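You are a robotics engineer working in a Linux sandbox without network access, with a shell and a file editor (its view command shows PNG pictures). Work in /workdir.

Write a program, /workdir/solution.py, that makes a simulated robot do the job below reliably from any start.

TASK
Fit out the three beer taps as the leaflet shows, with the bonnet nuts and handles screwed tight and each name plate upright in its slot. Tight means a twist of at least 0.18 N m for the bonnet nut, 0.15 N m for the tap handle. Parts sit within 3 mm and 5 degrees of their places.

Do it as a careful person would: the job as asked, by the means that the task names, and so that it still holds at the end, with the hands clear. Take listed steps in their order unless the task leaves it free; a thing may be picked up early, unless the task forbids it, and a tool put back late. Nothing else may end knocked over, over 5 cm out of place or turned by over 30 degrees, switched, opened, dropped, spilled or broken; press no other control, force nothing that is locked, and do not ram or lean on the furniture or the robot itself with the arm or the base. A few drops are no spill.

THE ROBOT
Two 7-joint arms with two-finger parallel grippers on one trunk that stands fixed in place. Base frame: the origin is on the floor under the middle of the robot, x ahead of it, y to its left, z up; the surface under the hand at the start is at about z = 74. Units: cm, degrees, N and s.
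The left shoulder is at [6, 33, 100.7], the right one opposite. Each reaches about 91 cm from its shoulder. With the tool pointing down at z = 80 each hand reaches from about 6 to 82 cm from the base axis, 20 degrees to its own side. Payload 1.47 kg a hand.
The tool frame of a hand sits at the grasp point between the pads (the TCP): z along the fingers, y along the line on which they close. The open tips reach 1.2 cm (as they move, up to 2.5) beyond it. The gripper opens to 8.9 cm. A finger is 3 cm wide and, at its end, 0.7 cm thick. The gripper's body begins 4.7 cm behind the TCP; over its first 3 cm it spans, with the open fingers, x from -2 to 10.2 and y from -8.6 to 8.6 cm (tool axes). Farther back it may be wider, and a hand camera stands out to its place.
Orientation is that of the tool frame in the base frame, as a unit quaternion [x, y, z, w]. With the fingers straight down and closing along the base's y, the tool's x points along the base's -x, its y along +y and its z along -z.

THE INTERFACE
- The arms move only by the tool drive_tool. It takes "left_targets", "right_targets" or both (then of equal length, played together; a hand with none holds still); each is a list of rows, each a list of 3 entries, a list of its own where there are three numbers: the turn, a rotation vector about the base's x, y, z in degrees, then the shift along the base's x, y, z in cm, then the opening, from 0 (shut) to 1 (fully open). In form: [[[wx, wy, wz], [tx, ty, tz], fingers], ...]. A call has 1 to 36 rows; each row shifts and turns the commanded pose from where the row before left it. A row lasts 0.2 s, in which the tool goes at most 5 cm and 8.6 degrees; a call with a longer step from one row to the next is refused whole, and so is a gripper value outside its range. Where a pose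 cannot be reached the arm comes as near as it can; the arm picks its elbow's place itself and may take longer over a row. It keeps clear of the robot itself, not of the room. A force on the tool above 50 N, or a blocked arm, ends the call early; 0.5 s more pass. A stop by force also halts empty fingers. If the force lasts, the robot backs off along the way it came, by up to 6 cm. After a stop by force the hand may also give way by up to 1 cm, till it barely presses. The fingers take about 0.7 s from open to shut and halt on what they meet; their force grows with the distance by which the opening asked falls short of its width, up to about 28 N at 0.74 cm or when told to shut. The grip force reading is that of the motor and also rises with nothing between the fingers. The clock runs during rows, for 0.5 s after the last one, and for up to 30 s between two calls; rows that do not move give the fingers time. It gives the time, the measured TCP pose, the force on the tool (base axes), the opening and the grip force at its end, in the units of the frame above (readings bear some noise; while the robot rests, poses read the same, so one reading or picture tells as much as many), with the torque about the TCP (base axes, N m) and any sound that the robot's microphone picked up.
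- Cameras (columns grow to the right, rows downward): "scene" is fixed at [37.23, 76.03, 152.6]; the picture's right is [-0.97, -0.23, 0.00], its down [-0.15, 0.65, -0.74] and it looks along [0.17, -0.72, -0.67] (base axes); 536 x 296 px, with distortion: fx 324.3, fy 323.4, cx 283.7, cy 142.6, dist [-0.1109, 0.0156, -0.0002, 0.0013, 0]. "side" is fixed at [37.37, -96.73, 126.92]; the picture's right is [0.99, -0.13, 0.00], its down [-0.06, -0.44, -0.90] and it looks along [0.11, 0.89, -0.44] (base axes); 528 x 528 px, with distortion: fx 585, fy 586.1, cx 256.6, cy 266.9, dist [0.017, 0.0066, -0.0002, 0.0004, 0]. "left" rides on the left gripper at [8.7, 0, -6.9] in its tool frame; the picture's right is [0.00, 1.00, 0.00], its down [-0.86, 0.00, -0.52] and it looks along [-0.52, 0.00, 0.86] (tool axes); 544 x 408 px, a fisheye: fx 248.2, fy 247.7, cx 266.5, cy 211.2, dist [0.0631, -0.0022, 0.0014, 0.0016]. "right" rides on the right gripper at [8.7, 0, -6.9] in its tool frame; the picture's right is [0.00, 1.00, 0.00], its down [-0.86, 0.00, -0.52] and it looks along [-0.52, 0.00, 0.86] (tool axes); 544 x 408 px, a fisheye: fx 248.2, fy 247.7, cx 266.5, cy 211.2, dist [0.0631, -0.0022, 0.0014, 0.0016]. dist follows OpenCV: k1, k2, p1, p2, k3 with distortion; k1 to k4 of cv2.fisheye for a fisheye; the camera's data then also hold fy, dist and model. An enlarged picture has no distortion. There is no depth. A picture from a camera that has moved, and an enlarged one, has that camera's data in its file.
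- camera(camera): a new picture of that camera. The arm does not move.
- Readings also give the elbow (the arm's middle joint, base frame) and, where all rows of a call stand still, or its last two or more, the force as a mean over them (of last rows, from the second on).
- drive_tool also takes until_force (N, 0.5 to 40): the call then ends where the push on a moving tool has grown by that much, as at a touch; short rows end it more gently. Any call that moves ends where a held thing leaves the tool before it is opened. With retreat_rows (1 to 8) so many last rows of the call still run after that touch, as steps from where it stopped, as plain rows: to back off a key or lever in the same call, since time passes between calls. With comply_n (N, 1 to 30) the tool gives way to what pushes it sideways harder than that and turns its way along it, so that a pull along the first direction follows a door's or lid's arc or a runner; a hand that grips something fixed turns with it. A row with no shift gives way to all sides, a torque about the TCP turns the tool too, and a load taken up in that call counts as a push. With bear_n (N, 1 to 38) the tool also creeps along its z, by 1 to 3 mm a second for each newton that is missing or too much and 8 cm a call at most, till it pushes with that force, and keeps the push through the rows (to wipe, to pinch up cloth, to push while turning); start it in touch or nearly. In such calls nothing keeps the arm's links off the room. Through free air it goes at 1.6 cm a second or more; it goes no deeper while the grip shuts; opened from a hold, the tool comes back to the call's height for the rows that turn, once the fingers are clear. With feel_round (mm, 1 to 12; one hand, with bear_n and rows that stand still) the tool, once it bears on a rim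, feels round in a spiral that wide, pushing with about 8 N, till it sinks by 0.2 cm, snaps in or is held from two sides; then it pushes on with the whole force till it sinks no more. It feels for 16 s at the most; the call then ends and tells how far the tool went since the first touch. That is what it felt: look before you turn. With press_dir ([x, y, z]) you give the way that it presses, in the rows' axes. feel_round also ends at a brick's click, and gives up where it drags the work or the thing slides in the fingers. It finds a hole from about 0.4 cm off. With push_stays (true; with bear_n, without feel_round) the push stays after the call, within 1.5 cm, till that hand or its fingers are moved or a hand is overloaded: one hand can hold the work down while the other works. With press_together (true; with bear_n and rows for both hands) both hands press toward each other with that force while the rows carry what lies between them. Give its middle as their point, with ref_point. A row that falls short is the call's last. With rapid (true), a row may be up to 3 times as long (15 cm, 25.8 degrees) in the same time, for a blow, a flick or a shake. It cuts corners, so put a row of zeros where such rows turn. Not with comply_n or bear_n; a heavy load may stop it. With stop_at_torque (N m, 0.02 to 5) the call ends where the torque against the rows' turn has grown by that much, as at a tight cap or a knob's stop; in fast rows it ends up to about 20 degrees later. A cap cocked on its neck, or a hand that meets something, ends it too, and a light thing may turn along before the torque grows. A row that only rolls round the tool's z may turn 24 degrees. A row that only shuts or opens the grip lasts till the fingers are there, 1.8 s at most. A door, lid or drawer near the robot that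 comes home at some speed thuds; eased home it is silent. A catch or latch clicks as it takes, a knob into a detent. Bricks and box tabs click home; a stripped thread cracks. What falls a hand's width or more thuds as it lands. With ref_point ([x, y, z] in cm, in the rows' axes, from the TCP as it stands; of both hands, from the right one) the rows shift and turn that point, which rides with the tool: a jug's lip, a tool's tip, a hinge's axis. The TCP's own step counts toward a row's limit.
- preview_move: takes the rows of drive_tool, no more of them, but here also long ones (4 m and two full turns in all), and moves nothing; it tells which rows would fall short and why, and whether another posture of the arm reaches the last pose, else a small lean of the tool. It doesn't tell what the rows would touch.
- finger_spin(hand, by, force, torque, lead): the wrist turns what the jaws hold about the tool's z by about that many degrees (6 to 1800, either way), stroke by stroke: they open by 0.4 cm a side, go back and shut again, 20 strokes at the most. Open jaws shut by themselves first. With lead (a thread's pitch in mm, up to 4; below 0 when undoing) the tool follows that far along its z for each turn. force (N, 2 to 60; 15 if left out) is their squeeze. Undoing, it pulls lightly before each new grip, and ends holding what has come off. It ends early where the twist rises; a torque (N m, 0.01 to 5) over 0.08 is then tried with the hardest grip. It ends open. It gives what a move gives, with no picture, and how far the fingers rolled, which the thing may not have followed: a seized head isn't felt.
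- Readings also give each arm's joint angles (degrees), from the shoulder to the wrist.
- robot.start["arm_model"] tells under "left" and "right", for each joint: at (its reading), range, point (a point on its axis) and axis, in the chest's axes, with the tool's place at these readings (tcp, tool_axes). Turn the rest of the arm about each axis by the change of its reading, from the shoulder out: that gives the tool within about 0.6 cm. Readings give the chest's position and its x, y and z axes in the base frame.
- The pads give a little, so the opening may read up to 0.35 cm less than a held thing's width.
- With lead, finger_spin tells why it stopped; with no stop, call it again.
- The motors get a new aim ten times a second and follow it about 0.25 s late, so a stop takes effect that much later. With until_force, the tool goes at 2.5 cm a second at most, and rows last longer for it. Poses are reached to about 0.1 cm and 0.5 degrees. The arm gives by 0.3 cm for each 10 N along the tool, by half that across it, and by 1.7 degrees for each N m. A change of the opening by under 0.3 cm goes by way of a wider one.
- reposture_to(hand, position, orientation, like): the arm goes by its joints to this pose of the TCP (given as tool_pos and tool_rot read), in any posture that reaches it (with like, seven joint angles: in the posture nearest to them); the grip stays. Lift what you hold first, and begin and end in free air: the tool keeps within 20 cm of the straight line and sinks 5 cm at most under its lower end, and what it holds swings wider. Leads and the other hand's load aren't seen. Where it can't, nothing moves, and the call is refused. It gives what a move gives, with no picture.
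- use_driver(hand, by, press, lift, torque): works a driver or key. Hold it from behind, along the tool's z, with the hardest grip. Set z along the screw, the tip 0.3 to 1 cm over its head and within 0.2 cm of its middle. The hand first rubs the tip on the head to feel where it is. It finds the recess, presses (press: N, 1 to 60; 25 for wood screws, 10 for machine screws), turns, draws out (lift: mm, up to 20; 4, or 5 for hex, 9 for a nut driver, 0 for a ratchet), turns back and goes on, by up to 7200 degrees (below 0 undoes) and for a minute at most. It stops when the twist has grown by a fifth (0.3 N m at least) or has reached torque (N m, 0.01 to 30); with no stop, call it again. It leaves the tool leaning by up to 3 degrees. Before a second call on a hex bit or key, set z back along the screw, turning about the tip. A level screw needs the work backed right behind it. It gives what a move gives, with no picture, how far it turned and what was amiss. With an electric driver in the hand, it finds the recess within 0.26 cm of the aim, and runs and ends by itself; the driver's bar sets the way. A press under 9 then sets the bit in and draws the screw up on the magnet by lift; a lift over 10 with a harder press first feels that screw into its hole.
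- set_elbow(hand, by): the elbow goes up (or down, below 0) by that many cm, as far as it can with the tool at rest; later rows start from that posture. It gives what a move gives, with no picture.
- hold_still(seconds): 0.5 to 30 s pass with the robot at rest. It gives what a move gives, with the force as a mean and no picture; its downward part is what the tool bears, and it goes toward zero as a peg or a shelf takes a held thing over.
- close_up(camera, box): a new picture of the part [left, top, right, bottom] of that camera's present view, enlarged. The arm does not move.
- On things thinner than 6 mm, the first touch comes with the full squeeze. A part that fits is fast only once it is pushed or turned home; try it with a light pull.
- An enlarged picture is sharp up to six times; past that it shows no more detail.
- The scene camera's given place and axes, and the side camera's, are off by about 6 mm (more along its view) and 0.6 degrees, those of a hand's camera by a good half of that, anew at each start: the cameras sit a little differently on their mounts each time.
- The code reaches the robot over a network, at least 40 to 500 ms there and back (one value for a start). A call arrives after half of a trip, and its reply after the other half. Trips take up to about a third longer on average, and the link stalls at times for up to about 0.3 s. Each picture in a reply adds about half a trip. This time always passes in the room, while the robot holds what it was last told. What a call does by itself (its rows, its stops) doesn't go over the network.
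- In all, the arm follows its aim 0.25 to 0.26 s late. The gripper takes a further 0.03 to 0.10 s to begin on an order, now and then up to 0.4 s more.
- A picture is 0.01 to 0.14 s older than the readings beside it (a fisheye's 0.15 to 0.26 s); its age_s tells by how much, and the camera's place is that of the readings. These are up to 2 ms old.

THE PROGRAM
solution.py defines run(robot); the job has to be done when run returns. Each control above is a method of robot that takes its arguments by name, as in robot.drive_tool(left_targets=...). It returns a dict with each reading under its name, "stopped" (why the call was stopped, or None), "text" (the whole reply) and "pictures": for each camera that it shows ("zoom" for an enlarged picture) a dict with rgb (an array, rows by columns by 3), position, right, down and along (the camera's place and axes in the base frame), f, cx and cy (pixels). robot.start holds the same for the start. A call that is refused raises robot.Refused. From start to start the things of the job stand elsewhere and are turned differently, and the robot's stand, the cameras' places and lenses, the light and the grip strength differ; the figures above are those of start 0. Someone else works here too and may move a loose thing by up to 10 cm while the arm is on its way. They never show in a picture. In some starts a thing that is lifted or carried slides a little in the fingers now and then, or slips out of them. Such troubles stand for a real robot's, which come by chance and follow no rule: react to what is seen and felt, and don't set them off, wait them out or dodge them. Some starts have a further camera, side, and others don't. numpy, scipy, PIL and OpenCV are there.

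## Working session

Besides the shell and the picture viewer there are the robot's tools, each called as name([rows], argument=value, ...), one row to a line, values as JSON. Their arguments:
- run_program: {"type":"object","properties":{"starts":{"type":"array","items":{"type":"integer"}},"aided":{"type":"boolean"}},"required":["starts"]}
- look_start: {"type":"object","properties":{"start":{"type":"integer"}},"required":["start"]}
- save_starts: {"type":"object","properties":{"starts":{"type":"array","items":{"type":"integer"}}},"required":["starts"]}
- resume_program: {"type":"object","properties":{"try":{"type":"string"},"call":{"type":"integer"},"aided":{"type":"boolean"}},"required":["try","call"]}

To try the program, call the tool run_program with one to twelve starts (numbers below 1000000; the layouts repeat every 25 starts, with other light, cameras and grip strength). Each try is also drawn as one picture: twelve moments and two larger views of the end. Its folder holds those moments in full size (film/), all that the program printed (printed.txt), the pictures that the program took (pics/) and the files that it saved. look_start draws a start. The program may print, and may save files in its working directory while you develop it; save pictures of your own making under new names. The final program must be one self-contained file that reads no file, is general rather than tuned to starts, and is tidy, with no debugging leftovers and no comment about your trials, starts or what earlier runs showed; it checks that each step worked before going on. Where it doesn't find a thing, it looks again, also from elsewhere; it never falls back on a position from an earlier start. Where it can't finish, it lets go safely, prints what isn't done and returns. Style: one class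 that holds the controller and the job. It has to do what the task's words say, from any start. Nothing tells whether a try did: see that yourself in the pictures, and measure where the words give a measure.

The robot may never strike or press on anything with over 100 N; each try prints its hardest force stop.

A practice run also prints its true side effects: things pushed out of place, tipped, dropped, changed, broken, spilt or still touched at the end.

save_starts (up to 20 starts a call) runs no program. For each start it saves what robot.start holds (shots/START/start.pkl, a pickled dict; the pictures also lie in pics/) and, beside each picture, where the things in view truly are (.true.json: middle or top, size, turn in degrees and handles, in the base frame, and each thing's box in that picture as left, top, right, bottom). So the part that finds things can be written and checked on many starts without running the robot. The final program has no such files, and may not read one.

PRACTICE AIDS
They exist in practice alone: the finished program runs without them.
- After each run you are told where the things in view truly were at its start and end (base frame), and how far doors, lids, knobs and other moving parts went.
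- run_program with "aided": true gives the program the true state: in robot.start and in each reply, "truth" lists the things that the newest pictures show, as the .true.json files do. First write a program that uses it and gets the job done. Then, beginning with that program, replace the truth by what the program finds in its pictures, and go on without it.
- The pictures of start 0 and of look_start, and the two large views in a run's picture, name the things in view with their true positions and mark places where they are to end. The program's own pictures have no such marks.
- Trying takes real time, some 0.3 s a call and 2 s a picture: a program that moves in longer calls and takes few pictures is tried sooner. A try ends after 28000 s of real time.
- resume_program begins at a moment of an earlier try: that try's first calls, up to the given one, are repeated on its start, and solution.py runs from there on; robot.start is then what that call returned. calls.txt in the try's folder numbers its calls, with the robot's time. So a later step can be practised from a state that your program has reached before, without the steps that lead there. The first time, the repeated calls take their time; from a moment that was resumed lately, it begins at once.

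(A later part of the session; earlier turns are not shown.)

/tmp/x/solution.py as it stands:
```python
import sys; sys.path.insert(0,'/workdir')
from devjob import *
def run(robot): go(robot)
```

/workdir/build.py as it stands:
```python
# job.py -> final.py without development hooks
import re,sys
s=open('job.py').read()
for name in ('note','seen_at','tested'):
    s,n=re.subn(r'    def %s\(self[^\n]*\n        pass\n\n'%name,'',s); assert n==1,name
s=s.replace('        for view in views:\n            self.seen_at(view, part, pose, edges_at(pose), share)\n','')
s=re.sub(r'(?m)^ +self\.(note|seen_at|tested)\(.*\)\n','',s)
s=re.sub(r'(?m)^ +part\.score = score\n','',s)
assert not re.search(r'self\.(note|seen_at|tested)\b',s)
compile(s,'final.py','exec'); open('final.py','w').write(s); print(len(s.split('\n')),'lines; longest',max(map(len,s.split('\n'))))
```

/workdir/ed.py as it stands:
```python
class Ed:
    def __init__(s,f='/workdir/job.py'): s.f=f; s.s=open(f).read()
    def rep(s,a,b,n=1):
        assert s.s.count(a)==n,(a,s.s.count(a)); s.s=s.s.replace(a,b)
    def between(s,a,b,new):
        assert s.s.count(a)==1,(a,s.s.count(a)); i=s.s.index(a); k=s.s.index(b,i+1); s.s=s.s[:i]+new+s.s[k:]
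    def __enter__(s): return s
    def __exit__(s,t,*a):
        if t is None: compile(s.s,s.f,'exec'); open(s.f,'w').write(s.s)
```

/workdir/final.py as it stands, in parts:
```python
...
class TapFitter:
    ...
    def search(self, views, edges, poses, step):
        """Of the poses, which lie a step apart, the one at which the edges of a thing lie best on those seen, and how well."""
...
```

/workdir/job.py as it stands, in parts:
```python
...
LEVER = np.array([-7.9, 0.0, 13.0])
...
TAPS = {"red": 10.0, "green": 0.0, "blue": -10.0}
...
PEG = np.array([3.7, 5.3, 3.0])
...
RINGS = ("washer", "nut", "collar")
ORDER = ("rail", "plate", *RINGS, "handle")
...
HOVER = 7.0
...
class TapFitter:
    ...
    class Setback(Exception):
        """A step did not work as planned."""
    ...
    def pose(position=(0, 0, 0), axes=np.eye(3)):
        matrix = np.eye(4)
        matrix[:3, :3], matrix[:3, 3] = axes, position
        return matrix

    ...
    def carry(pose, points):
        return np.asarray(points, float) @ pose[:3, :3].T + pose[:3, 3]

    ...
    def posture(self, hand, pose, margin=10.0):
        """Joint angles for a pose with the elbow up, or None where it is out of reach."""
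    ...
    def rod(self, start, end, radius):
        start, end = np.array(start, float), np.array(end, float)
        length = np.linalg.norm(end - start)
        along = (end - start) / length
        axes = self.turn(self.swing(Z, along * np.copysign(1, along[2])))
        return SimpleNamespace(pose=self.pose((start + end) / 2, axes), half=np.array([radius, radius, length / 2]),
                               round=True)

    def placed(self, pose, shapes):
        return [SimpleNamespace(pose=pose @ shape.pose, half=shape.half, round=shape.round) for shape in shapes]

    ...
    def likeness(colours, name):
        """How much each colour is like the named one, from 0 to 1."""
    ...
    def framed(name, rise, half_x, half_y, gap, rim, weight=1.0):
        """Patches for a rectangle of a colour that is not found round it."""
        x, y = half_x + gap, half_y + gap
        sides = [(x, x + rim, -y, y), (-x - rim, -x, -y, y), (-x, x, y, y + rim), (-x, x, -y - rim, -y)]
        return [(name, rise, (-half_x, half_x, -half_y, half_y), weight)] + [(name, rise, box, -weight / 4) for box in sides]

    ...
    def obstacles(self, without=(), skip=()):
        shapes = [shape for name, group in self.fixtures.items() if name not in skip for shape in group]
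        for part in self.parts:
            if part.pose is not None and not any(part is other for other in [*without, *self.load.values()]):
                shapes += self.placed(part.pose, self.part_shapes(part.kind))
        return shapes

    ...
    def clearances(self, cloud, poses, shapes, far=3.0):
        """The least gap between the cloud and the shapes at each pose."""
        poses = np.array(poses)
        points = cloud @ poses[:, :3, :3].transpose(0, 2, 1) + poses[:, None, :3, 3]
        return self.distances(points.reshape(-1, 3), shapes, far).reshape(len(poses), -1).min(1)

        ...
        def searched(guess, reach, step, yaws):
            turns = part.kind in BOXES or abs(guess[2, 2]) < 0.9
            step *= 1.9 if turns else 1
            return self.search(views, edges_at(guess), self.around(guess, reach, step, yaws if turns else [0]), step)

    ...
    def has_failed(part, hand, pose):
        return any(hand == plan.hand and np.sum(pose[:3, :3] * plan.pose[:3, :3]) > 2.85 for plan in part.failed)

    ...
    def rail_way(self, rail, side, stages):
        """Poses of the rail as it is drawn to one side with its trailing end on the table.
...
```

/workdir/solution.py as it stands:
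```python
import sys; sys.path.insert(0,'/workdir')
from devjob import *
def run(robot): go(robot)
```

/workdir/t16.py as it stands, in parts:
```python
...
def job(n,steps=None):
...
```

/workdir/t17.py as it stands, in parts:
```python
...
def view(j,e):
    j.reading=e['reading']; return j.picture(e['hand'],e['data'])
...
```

```bash
cd /workdir; python3 - <<'E'
from ed import Ed
with Ed() as e:
    e.rep('''        if share < 0.4:
            raise self.Setback("the tap block could not''','''        if share < 0.6:
            raise self.Setback("the tap block could not''')
E
cp job.py job_v11.py; grep -E '^#' runs/038_start168/log.txt | grep -E "collar" | grep -v held | tail -9 | cut -c1-100; python3 build.py; wc final.py; python3 -m pyflakes final.py 2>&1 | head; awk 'length>135' final.py | wc -l; awk '{ if (length>m) m=length } END {print m}' final.py; sed -n '/# -* routes/,/    def wide_view/p' final.py
```

```text
#498 t1274.4 seen collar  0.98 moved [0.09 0.06 0.18] [-0.29  0.02  0.  ] true None
#498 t1274.4 ===== fit_part collar green
#500 t1279.2 seen collar  1.00 moved [ 0.03 -0.06  0.01] [-0.01  0.   -0.01] true None
#509 t1300.1 put collar [-0.02 -0.08  0.08]
#512 t1302.9 seen collar  0.81 moved [0.06 0.05 0.1 ] [-0.28 -0.01  0.  ] true None
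#512 t1302.9 ===== fit_part collar blue
#518 t1320.1 seen collar  0.96 moved [-0.03  0.13  0.01] [-0.01  0.   -0.01] true None
#526 t1338.1 put collar [ 0.03 -0.05  0.04]
#529 t1341.4 seen collar  0.73 moved [0.03 0.06 0.18] [-0.    0.01  0.  ] true None
2102 lines; longest 146
  2101  14702 123009 final.py
python3.13: No module named pyflakes
11
146
    # ------------------------------------------------------------------ routes

    def obstacles(self, without=(), skip=()):
        shapes = [shape for name, group in self.fixtures.items() if name not in skip for shape in group]
        for part in self.parts:
            if part.pose is not None and not any(part is other for other in [*without, *self.load.values()]):
                shapes += self.placed(part.pose, self.part_shapes(part.kind))
        return shapes

    @staticmethod
    def distances(points, shapes, far=3.0):
        """How far each point is from the nearest shape, up to far; below zero inside one."""
        nearest = np.full(len(points), far)
        if not shapes:
            return nearest
        spans = np.array([np.abs(shape.pose[:3, :3]) @ shape.half + far for shape in shapes])
        middles = np.array([shape.pose[:3, 3] for shape in shapes])
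        low = np.flatnonzero(points[:, 2] < (middles + spans)[:, 2].max())
        if len(low) == 0:
            return nearest
        x, y, z = np.ascontiguousarray(points[low].T)
        bounds = np.array([[x.min(), y.min(), z.min()], [x.max(), y.max(), z.max()]])
        for i in np.flatnonzero(((middles + spans > bounds[0]) & (middles - spans < bounds[1])).all(1)):
            shape, middle, span = shapes[i], middles[i], spans[i]
            near = low[(np.abs(y - middle[1]) < span[1]) & (np.abs(x - middle[0]) < span[0]) & (z < middle[2] + span[2])]
            local = np.abs((points[near] - middle) @ shape.pose[:3, :3])
            if shape.round:
                local[:, 0], local[:, 1] = np.hypot(local[:, 0], local[:, 1]), -far
            local -= shape.half
            gap = np.linalg.norm(np.maximum(local, 0), axis=1) + np.minimum(local.max(1), 0)
            nearest[near] = np.minimum(nearest[near], gap)
        return nearest

    def hand_cloud(self, opening):
        key = round(float(opening), 1)
        if key not in self.hand_clouds:
            shapes = self.hand_shapes(key)
            spacings = [0.6] * 2 + [0.8] * 8 + [1.2] * 6 + [2.5]
            self.hand_clouds[key] = np.vstack([self.skin(*pair) for pair in zip(shapes, spacings)])
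        return self.hand_clouds[key]

    def moving_cloud(self, hand):
        """Points on the hand and on what it holds, in the tool frame."""
        part = self.load[hand]
        if part is None:
            return self.hand_cloud(self.opening[hand])
        return np.vstack([self.hand_cloud(self.reading[hand + "_opening"]), self.part_cloud(part.kind, part.in_hand)])

    def clearances(self, cloud, poses, shapes, far=3.0):
        """The least gap between the cloud and the shapes at each pose."""
        poses = np.array(poses)
        points = cloud @ poses[:, :3, :3].transpose(0, 2, 1) + poses[:, None, :3, 3]
        return self.distances(points.reshape(-1, 3), shapes, far).reshape(len(poses), -1).min(1)

    def within_reach(self, hand, pose, spare=0.6):
        """The pose, drawn level toward the shoulder as far as the arm's length makes that needful."""
        along = pose[:3, 2]
        out = pose[:3, 3] - WRIST_BACK * along - self.arm[hand].points[1]
        out -= WRIST_ASIDE * self.unit(out - (out @ along) * along)
        excess = np.linalg.norm(out[:2]) - np.sqrt(max(0.0, (REACH - spare) ** 2 - out[2] ** 2))
        return self.shifted(pose, -max(0.0, excess) * self.unit(out * [1, 1, 0]))

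    def routes(self, hand, start, goal):
        """Lists of corners between two poses: straight, over the top, and then by way of random points."""
        yield [goal]
        ends = np.array([start[:3, 3], goal[:3, 3]])
        for height in np.arange(ends[:, 2].max(), 116, 3.0):
            yield [self.within_reach(hand, self.shifted(end, Z * (height - end[2, 3]))) for end in (start, goal)] + [goal]
        for attempt in range(40):
            tops = [self.shifted(end, Z * self.random.uniform(0, max(1, 101 - end[2, 3]))) for end in (start, goal)]
            via = ends[0] + self.random.uniform(0.1, 0.9) * (ends[1] - ends[0]) + self.random.uniform([-14, -8, 0], [3, 8, 0])
            via[2] = self.random.uniform(92, 106)
            yield [self.within_reach(hand, pose) for pose in (tops[0], self.pose(via, tops[attempt % 2][:3, :3]), tops[1])] + [goal]

    def plan_route(self, hand, goal, onward=None):
        """The rows of a route to the goal that keeps clear of everything and from whose end the arm can go onward, or None."""
        beyond = [] if onward is None else self.line(goal, onward)
        start, cloud = self.tool(hand), self.moving_cloud(hand)
        shapes = self.obstacles() + [self.table]
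        end_gaps = self.clearances(cloud, [start, goal], shapes)
        for corners in self.routes(hand, start, goal):
            for extra_twist in (0, 1):
                legs = [(a, b, extra_twist * (np.abs(a - b)[:3, :3].max() > 1e-6))
                        for a, b in zip([start] + corners, corners) if np.abs(a - b).max() > 1e-6]
                rows = [pose for a, b, twist in legs for pose in self.line(a, b, twist) + [b]][:-1]
                if not rows:
                    return [goal]
                if not self.can_follow(hand, rows + beyond, shapes):
                    continue
                fine = np.array([pose for leg in legs for pose in self.line(*leg, step=1.5)])
                wanted = np.full(len(fine), 1.8)
                for gap, end in zip(end_gaps, (start, goal)):
                    aside = np.linalg.norm(fine[:, :2, 3] - end[:2, 3], axis=1) + 5 * np.abs(fine - end)[:, :3, :3].max((1, 2))
                    wanted = np.minimum(wanted, min(gap - 0.15, 0.5) + 0.25 * aside)
                if all(np.all(self.clearances(cloud, fine[first::5], shapes) >= wanted[first::5]) for first in range(min(5, len(fine)))):
                    return rows
        return None

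    def go_to(self, hand, goal, onward=None):
        """Go to a pose from which the arm can go onward. Returns False where there is no free way, or it was missed twice."""
        if sum(np.abs(goal - pose).max() < 0.3 for pose in self.missed[hand]) > 1:
            return False
        rows = self.plan_route(hand, goal, onward)
        if rows:
            self.travel(hand, goal, rows)
        return bool(rows)

    def travel(self, hand, goal, rows):
        stopped = self.follow(hand, rows + [goal] * 2)
        error = np.linalg.inv(goal) @ self.tool(hand)
        if self.load[hand] is not None and not self.holds(hand):
            raise self.Setback("the %s slipped out" % self.load[hand].kind)
        if stopped or np.linalg.norm(error[:3, 3]) > 1.5 or np.linalg.norm(self.turn_of(error)) > 5:
            self.missed[hand].append(goal)
            raise self.Setback("the %s arm did not arrive" % hand)

    def is_parked(self, hand):
        return np.linalg.norm(self.tool(hand)[:3, 3] - PARKING * [1, SIDE[hand], 1]) < 3

    def park(self, hand):
        """Take an arm to its own side, out of the other's way."""
        self.unwind(hand)
        if not self.is_parked(hand):
            poses = [self.pose(PARKING * [1, SIDE[hand], 1], self.downward(yaw)) for yaw in range(0, 360, 30)]
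            poses = [pose for pose in poses if self.posture(hand, pose, margin=40) is not None]
            self.travel_to_any(hand, sorted(poses, key=lambda pose: -np.sum(pose[:3, :3] * self.tool(hand)[:3, :3])))

    def travel_to_any(self, hand, poses, down=0.0):
        """Go to the first of the poses to which there is a free way, with so much left to go down, and return it."""
        poses, again = itertools.tee(itertools.islice(poses, 5))
        for choice in (poses, again):
            for pose in choice:
                if (choice is poses or self.reposture(hand, pose)) and self.go_to(hand, pose, self.shifted(pose, -Z * down)):
                    return pose
        raise self.Setback("no free way for the %s arm" % hand)

    def is_wound(self, hand):
        """Long moves let the upper arm drift round its own axis, or the wrist flip over."""
        angles = self.joints(hand)
        return abs(angles[2]) > 60 or angles[5] < -10

    def unwind(self, hand):
        if self.is_wound(hand):
            self.reposture(hand)

    def rise(self, hand):
        """Take a hand high above the table, away from the other arm; where no route is found, straight up as far as it follows."""
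        tool = self.tool(hand)
        side = SIDE[hand] * max(SIDE[hand] * tool[1, 3], -5)
        for y, height, most in itertools.product(dict.fromkeys((side, tool[1, 3])), (108, 104, 101), (46, 56)):
            high = self.within_reach(hand, self.pose([min(tool[0, 3], most), y, max(tool[2, 3], height)], tool[:3, :3]))
            if self.go_to(hand, high):
                return
        high = self.within_reach(hand, self.shifted(tool, Z * max(0, 104 - tool[2, 3])))
        if self.clearances(self.moving_cloud(hand), self.line(tool, high, step=1.0), self.obstacles()).min() > 0.3:
            self.creep(hand, high, force=10)

    def reposture(self, hand, goal=None):
        """High above the table, bring the arm into its plain posture with the elbow up, turned for a goal if one is given.

        Returns whether that could be done."""
        self.rise(hand)
        high, part = self.tool(hand), self.load[hand]
        axes = high[:3, :3] if part is not None and part.kind == "rail" else self.turn(self.swing(high[:3, 2], -Z)) @ high[:3, :3]
        plain = [self.pose(high[:3, 3], self.turn(Z * yaw) @ axes) for yaw in (0, 45, -45, 90, -90, 135, -135, 180)]
        if goal is None:
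            return self.swing_to_any(hand, plain, 20)
        poses = [self.pose([x, goal[1, 3], z], goal[:3, :3]) for z in (106, 102) for x in (46, 52, 40)]
        return self.swing_to_any(hand, poses, 10) or self.swing_to_any(hand, plain, 20) and self.swing_to_any(hand, poses, 10)

    def swing_to_any(self, hand, poses, margin):
        """From high up, go by the joints to the first of the poses that the arm takes on. Returns whether there was one."""
        for pose in poses if self.tool(hand)[2, 3] > 99 else []:
            pose = self.within_reach(hand, pose)
            like = self.posture(hand, pose, margin)
            if like is not None:
                with contextlib.suppress(self.Setback):
                    self.call("reposture_to", hand=hand, position=pose[:3, 3].tolist(),
                              orientation=Rotation.from_matrix(pose[:3, :3]).as_quat().tolist(), like=like.tolist())
                    return True
        return False

    def view_from(self, hand, eye, target, yaw=None):
        """Bring the camera to eye, looking at the target; yaw is the turn of the hand to prefer. Returns whether it can."""
        liked = self.tool(hand)[:3, :3] if yaw is None else self.downward(yaw)
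        poses = sorted(self.viewpoints(np.array(eye, float), target), key=lambda pose: -np.sum(pose[:3, :3] * liked))
        gaps = self.clearances(self.hand_cloud(self.opening[hand]), poses, self.obstacles() + [self.table])
        poses = (pose for pose, gap in zip(poses, gaps)
                 if gap > 1.5 and pose[0, 3] > WORKSPACE[0][0] - 2 and self.posture(hand, pose, margin=15) is not None)
        for pose in itertools.islice(poses, 4):
            self.make_way(hand)
            if self.go_to(hand, pose):
                return True
        return False

    # ------------------------------------------------------------------ looking

    def wide_view(self, hand):
```

```bash
cd /workdir; cat > lint.py <<'E'
import ast,re,sys
src=open('final.py').read(); t=ast.parse(src)
names=[n.name for n in ast.walk(t) if isinstance(n,ast.FunctionDef)]+[x.id for n in t.body if isinstance(n,ast.Assign) for tg in n.targets for x in ast.walk(tg) if isinstance(x,ast.Name)]
print('unused',[n for n in names if len(re.findall(r'\b'+n+r'\b',src))<2])
for f in ast.walk(t):
    if isinstance(f,ast.FunctionDef):
        st={x.id for x in ast.walk(f) if isinstance(x,ast.Name) and isinstance(x.ctx,ast.Store)}|{a.arg for a in f.args.args}
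        ld={x.id for x in ast.walk(f) if isinstance(x,ast.Name) and isinstance(x.ctx,ast.Load)}
        u=st-ld-{'_','self'}
        if u: print(f.name,u)
print([l.strip() for l in src.split('\n') if re.search(r'print\(|open\(|truth|trial|start \d|note\(|seen_at|tested',l)])
print([n.name for n in ast.walk(t) if isinstance(n,ast.ClassDef)])
for i,l in enumerate(src.split('\n')):
    if len(l)>135: print(i+1,len(l))
E
python3 lint.py; (timeout 500 python3 t16.py 20 2>&1 | tail -2 | cut -c1-250) & timeout 500 python3 t16.py 3 2>&1 | tail -2 | cut -c1-250; wait
```

```text
unused ['run', '__init__']
['def misses(trial):', 'pose = place(trial)', 'print("Nothing is fitted: %s." % trouble)', 'print("Not done: the %s%s (%s)." % (kind, " of the %s tap" % tap if tap else "", trouble))']
['TapFitter', 'Setback']
576 136
611 141
902 137
1166 136
1207 137
1379 142
1721 136
1823 146
1869 143
1937 136
1991 139
20 51s sim 490 R | free nut [-7.15 -4.4   1.  ] | R | drag True -> [-16.6  -4.4] | R
3 52s sim 502 free collar [ 4.85 11.6   0.5 ] | down collar [-26.   6.] | free washer [-9.55 30.5   0.4 ] | down washer [-20.  -6.] | R | R
```

```bash
cd /workdir; cat build.py; awk 'length>132 {print NR": "$0}' job.py
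```

```text
# job.py -> final.py without development hooks
import re,sys
s=open('job.py').read()
for name in ('note','seen_at','tested'):
    s,n=re.subn(r'    def %s\(self[^\n]*\n        pass\n\n'%name,'',s); assert n==1,name
s=s.replace('        for view in views:\n            self.seen_at(view, part, pose, edges_at(pose), share)\n','')
s=re.sub(r'(?m)^ +self\.(note|seen_at|tested)\(.*\)\n','',s)
s=re.sub(r'(?m)^ +part\.score = score\n','',s)
assert not re.search(r'self\.(note|seen_at|tested)\b',s)
compile(s,'final.py','exec'); open('final.py','w').write(s); print(len(s.split('\n')),'lines; longest',max(map(len,s.split('\n'))))
542:             shapes += [self.box([0, side * 18.1, 0.12], [1.2, 1.3, 0.12]), self.rod([0, side * 18.2, 0], [0, side * 18.2, 0.7], 0.6),
576:                     self.fixtures["pegs"] = self.placed(pose, [self.rod(PEG * i * [1, 1, 0], PEG * [i, i, 1], 0.9) for i in (-1, 0, 1)])
611:                   for patch in self.framed(name, 0.7 * height, 0.7 * radius, 0.7 * radius, 0.5 * radius + 0.3, 0.6, weight)], [0], np.eye(4))
902:                 if all(np.all(self.clearances(cloud, fine[first::5], shapes) >= wanted[first::5]) for first in range(min(5, len(fine)))):
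1166:             found = [searched(guess, 0.8 + 0.7 * abs(guess[2, 2]) if part.kind in RINGS else 2.8, 0.1, (-4, 0, 4)) for guess in guesses]
1209:             masks = np.dstack([0.3 * self.likeness(view.colours, name) for name in (part.colour, "brass", "ferrule")]).astype(np.float32)
1356:         return ends + [(abs(by) / 2 + abs(roll) / 6, hold + Z * by, self.turn(axes[:, 2] * roll) @ self.unit(np.cross(Z, axes[:, 2])))
1385:                         found += [(cost + abs(pitch) / 12 + (pitch < 0) + 2.5 * abs(aside), self.pose(anchor, axes) @ pose) for axes in turns]
1492:         stretch = np.min([np.linalg.norm(np.array(poses)[:, :2, 3] - arm.points[1, :2], axis=1) for arm in self.arm.values()], axis=0)
1713:         """Poses of the shut hand with a flat side of its fingers just behind a part that is to go in a direction, each with a cost."""
1731:         approach = [lambda pose, by=by: self.shifted(self.backed(pose, by), Z * (0.6 if by else -0.15)) for by in (0, 0.1, 2, 4, HOVER)]
1785:         self.note("touch", touching, self.tool(hand)[:3, 3] - plan.pose[:3, 3], plan.shift, plan.pose[:3, 3] - self.middle(part), plan.pose[:3, 2])
1831:                     whole = self.rail_way(rail, side, leg + [(out, clear, 0, slope), (x, side * y, yaw, slope), (x, side * y, yaw, 0)])
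1834:                             if not self.has_failed(rail, hand, grasp) and all(self.posture(hand, pose @ hold) is not None for pose in whole[::5]):
1880:         others = [other for other in self.parts if other is not part and other.pose is not None and not other.fitted and other.kind != "plate"]
1925:                 reply = self.call("finger_spin", hand=hand, by=360, force=force, torque=thread.tight + margin, lead=10 * thread.pitch)
1955:                          [0.1, 0.1, 0.3, 1, 1, 0.3], (0.3, 0.2, 0.12, 0.08)) for lean in (0, 3, -3) if not lean or part.kind == "plate"]
2011:         levers = [self.rod(self.carry(self.block, LEVER + Y * y - 4 * Z), self.carry(self.block, LEVER + Y * y), 8) for y in TAPS.values()]
2016:         shapes += self.obstacles(without=[part] + [other for other in self.parts if ORDER.index(other.kind) < ORDER.index(part.kind)])
```

```bash
cd /workdir; sed -n '541,544p;608,611p;1383,1385p;1829,1836p;1953,1956p' job.py
```

```text
        for side in (1, -1):
            shapes += [self.box([0, side * 18.1, 0.12], [1.2, 1.3, 0.12]), self.rod([0, side * 18.2, 0], [0, side * 18.2, 0.7], 0.6),
                       self.rod([0, side * DOWEL[1], 10], DOWEL * [1, side, 1], 0.4)]
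        for y in TAPS.values():
        if part.kind == "nut" and part.doubted:
            looks = [{"steel": 0.5, "busy": 0.6}, {"black": 0.7}]
        return [([patch for name, weight in look.items()
                  for patch in self.framed(name, 0.7 * height, 0.7 * radius, 0.7 * radius, 0.5 * radius + 0.3, 0.6, weight)], [0], np.eye(4))
                    x, _, z = np.linalg.inv(pose)[:3, 3]
                    if aside == 0 or min(1.55 - abs(x), self.tip(kind.width) - z) > 0.25:
                        found += [(cost + abs(pitch) / 12 + (pitch < 0) + 2.5 * abs(aside), self.pose(anchor, axes) @ pose) for axes in turns]
                for x, y, yaw, out in np.random.default_rng(0).uniform([-27, -28, -20, -27], [-15, 12, 20, -14], (200, 4)):
                    slope = leg[1][3]
                    whole = self.rail_way(rail, side, leg + [(out, clear, 0, slope), (x, side * y, yaw, slope), (x, side * y, yaw, 0)])
                    if self.room(rail, whole[-1:])[0] > 0.5 and self.clearances(both, whole[len(way) + 3::2], shapes).min() > 0.7:
                        for hand in HANDS[::side]:
                            if not self.has_failed(rail, hand, grasp) and all(self.posture(hand, pose @ hold) is not None for pose in whole[::5]):
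                                yield Plan(hand, grasp, way=whole)
                        break
        view, edges = self.portrait(hand, part), self.edges_of(part.kind, 1.7 if part.kind == "plate" else -1)
        fits = [self.fit([view], edges, lambda values: self.nudged(part.pose, values[:3], values[3:] + Y * lean),
                         [0.1, 0.1, 0.3, 1, 1, 0.3], (0.3, 0.2, 0.12, 0.08)) for lean in (0, 3, -3) if not lean or part.kind == "plate"]
        pose, share = max(fits, key=lambda result: result[1])
```

```bash
cd /workdir; python3 - <<'E'
from ed import Ed
with Ed() as e:
    e.rep('''[1.2, 1.3, 0.12]), self.rod([0, side * 18.2, 0], [0, side * 18.2, 0.7], 0.6),''','''[1.2, 1.3, 0.12]),
                       self.rod([0, side * 18.2, 0], [0, side * 18.2, 0.7], 0.6),''')
    e.rep('''                    self.fixtures["pegs"] = self.placed(pose, [self.rod(PEG * i * [1, 1, 0], PEG * [i, i, 1], 0.9) for i in (-1, 0, 1)])''',
'''                    pegs = [self.rod(PEG * i * [1, 1, 0], PEG * [i, i, 1], 0.9) for i in (-1, 0, 1)]
                    self.fixtures["pegs"] = self.placed(pose, pegs)''')
    e.rep('''        return [([patch for name, weight in look.items()
                  for patch in self.framed(name, 0.7 * height, 0.7 * radius, 0.7 * radius, 0.5 * radius + 0.3, 0.6, weight)], [0], np.eye(4))''',
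'''        sizes = 0.7 * height, 0.7 * radius, 0.7 * radius, 0.5 * radius + 0.3, 0.6
        return [([patch for name, weight in look.items() for patch in self.framed(name, *sizes, weight)], [0], np.eye(4))''')
    e.rep('''                if all(np.all(self.clearances(cloud, fine[first::5], shapes) >= wanted[first::5]) for first in range(min(5, len(fine)))):''',
'''                if all(np.all(self.clearances(cloud, fine[i::5], shapes) >= wanted[i::5]) for i in range(min(5, len(fine)))):''')
    e.rep('''            found = [searched(guess, 0.8 + 0.7 * abs(guess[2, 2]) if part.kind in RINGS else 2.8, 0.1, (-4, 0, 4)) for guess in guesses]''',
'''            found = [searched(guess, 0.8 + 0.7 * abs(guess[2, 2]) if part.kind in RINGS else 2.8, 0.1, (-4, 0, 4))
                     for guess in guesses]''')
    e.rep('''            masks = np.dstack([0.3 * self.likeness(view.colours, name) for name in (part.colour, "brass", "ferrule")]).astype(np.float32)''',
'''            names = part.colour, "brass", "ferrule"
            masks = np.dstack([0.3 * self.likeness(view.colours, name) for name in names]).astype(np.float32)''')
    e.rep('''                        found += [(cost + abs(pitch) / 12 + (pitch < 0) + 2.5 * abs(aside), self.pose(anchor, axes) @ pose) for axes in turns]''',
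'''                        extra = abs(pitch) / 12 + (pitch < 0) + 2.5 * abs(aside)
                        found += [(cost + extra, self.pose(anchor, axes) @ pose) for axes in turns]''')
    e.rep('''        stretch = np.min([np.linalg.norm(np.array(poses)[:, :2, 3] - arm.points[1, :2], axis=1) for arm in self.arm.values()], axis=0)''',
'''        stretch = np.min([np.linalg.norm(np.array(poses)[:, :2, 3] - arm.points[1, :2], axis=1)
                          for arm in self.arm.values()], axis=0)''')
    e.rep('''"""Poses of the shut hand with a flat side of its fingers just behind a part that is to go in a direction, each with a cost."""''',
'''"""Poses, with costs, of the shut hand with a flat side of its fingers just behind a part that is to go one way."""''')
    e.rep('''Z * (0.6 if by else -0.15)) for by in (0, 0.1, 2, 4, HOVER)]''','''Z * (0.6 if by else -0.15))
                    for by in (0, 0.1, 2, 4, HOVER)]''')
    e.rep('''                    whole = self.rail_way(rail, side, leg + [(out, clear, 0, slope), (x, side * y, yaw, slope), (x, side * y, yaw, 0)])''',
'''                    rest = [(out, clear, 0, slope), (x, side * y, yaw, slope), (x, side * y, yaw, 0)]
                    whole = self.rail_way(rail, side, leg + rest)''')
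    e.rep('''                            if not self.has_failed(rail, hand, grasp) and all(self.posture(hand, pose @ hold) is not None for pose in whole[::5]):''',
'''                            reached = (self.posture(hand, pose @ hold) is not None for pose in whole[::5])
                            if not self.has_failed(rail, hand, grasp) and all(reached):''')
    e.rep('''        others = [other for other in self.parts if other is not part and other.pose''','''        others = [other for other in self.parts
                  if other is not part and other.pose''')
    e.rep('''torque=thread.tight + margin, lead=10 * thread.pitch)''','''torque=thread.tight + margin,
                                  lead=10 * thread.pitch)''')
    e.rep('''(0.3, 0.2, 0.12, 0.08)) for lean in (0, 3, -3) if not lean''','''(0.3, 0.2, 0.12, 0.08))
                for lean in (0, 3, -3) if not lean''')
    e.rep('''        levers = [self.rod(self.carry(self.block, LEVER + Y * y - 4 * Z), self.carry(self.block, LEVER + Y * y), 8) for y in TAPS.values()]''',
'''        levers = self.placed(self.block, [self.rod(LEVER + Y * y - 4 * Z, LEVER + Y * y, 8) for y in TAPS.values()])''')
    e.rep('''        shapes += self.obstacles(without=[part] + [other for other in self.parts if ORDER.index(other.kind) < ORDER.index(part.kind)])''',
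'''        earlier = [other for other in self.parts if ORDER.index(other.kind) < ORDER.index(part.kind)]
        shapes += self.obstacles(without=[part] + earlier)''')
s=open('build.py').read()
s=s.replace("compile(s,","""s=s.replace('    class Setback(Exception):\\n        \"\"\"A step did not work as planned.\"\"\"\\n\\n','').replace('self.Setback','RuntimeError')
s=s.replace('\"\"\"The controller and the job.\"\"\"','\"\"\"The controller and the job. A step that does not work as planned raises a RuntimeError and is tried again.\"\"\"')
assert 'Setback' not in s
compile(s,""")
open('build.py','w').write(s)
E
python3 build.py; python3 lint.py; sed -n '/def withdrawals/,/def withdraw(/p' job.py | grep -n "rest\b\|reached"; sed -n '/    def grasps/,/def backed/p' job.py | grep -n extra; cp job.py job_v11.py; (timeout 500 python3 t16.py 18 2>&1 | tail -2 | cut -c1-250) & timeout 500 python3 t16.py 3 20 2>&1 | tail -2 | cut -c1-250; wait
```

```text
2112 lines; longest 134
unused ['run', '__init__']
['def misses(trial):', 'pose = place(trial)', 'print("Nothing is fitted: %s." % trouble)', 'print("Not done: the %s%s (%s)." % (kind, " of the %s tap" % tap if tap else "", trouble))']
['TapFitter']
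25:                    rest = [(out, clear, 0, slope), (x, side * y, yaw, slope), (x, side * y, yaw, 0)]
26:                    whole = self.rail_way(rail, side, leg + rest)
29:                            reached = (self.posture(hand, pose @ hold) is not None for pose in whole[::5])
30:                            if not self.has_failed(rail, hand, grasp) and all(reached):
27:                        extra = abs(pitch) / 12 + (pitch < 0) + 2.5 * abs(aside)
28:                        found += [(cost + extra, self.pose(anchor, axes) @ pose) for axes in turns]
3 57s sim 502 free collar [ 4.85 11.6   0.5 ] | down collar [-26.   6.] | free washer [-9.55 30.5   0.4 ] | down washer [-20.  -6.] | R | R
20 56s sim 490 R | free nut [-7.15 -4.4   1.  ] | R | drag True -> [-16.6  -4.4] | R
18 142s sim 864 free collar [ 5.35 16.3   0.5 ] | R | drag True -> [ 6.1 19.2] | free rail [-6.35  4.7   0.8 ] | drag False -> [-6.4  4.7] | withdraw False -> [-6.4  4.7] | blockers [('washer', ([-13.,  16.,   0.])), ('nut', ([-16.,  -5.,   1.])), ('
```

```bash
cd /workdir; cp final.py solution.py; cp final.py final_v11.py; head -5 solution.py
```

```text
"""Fit out three beer taps: rail, name plates, ball washers, bonnet nuts, collars and handles.

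Lengths are in cm, angles in degrees, and poses are 4 x 4 matrices in the base frame.
"""
import contextlib
```

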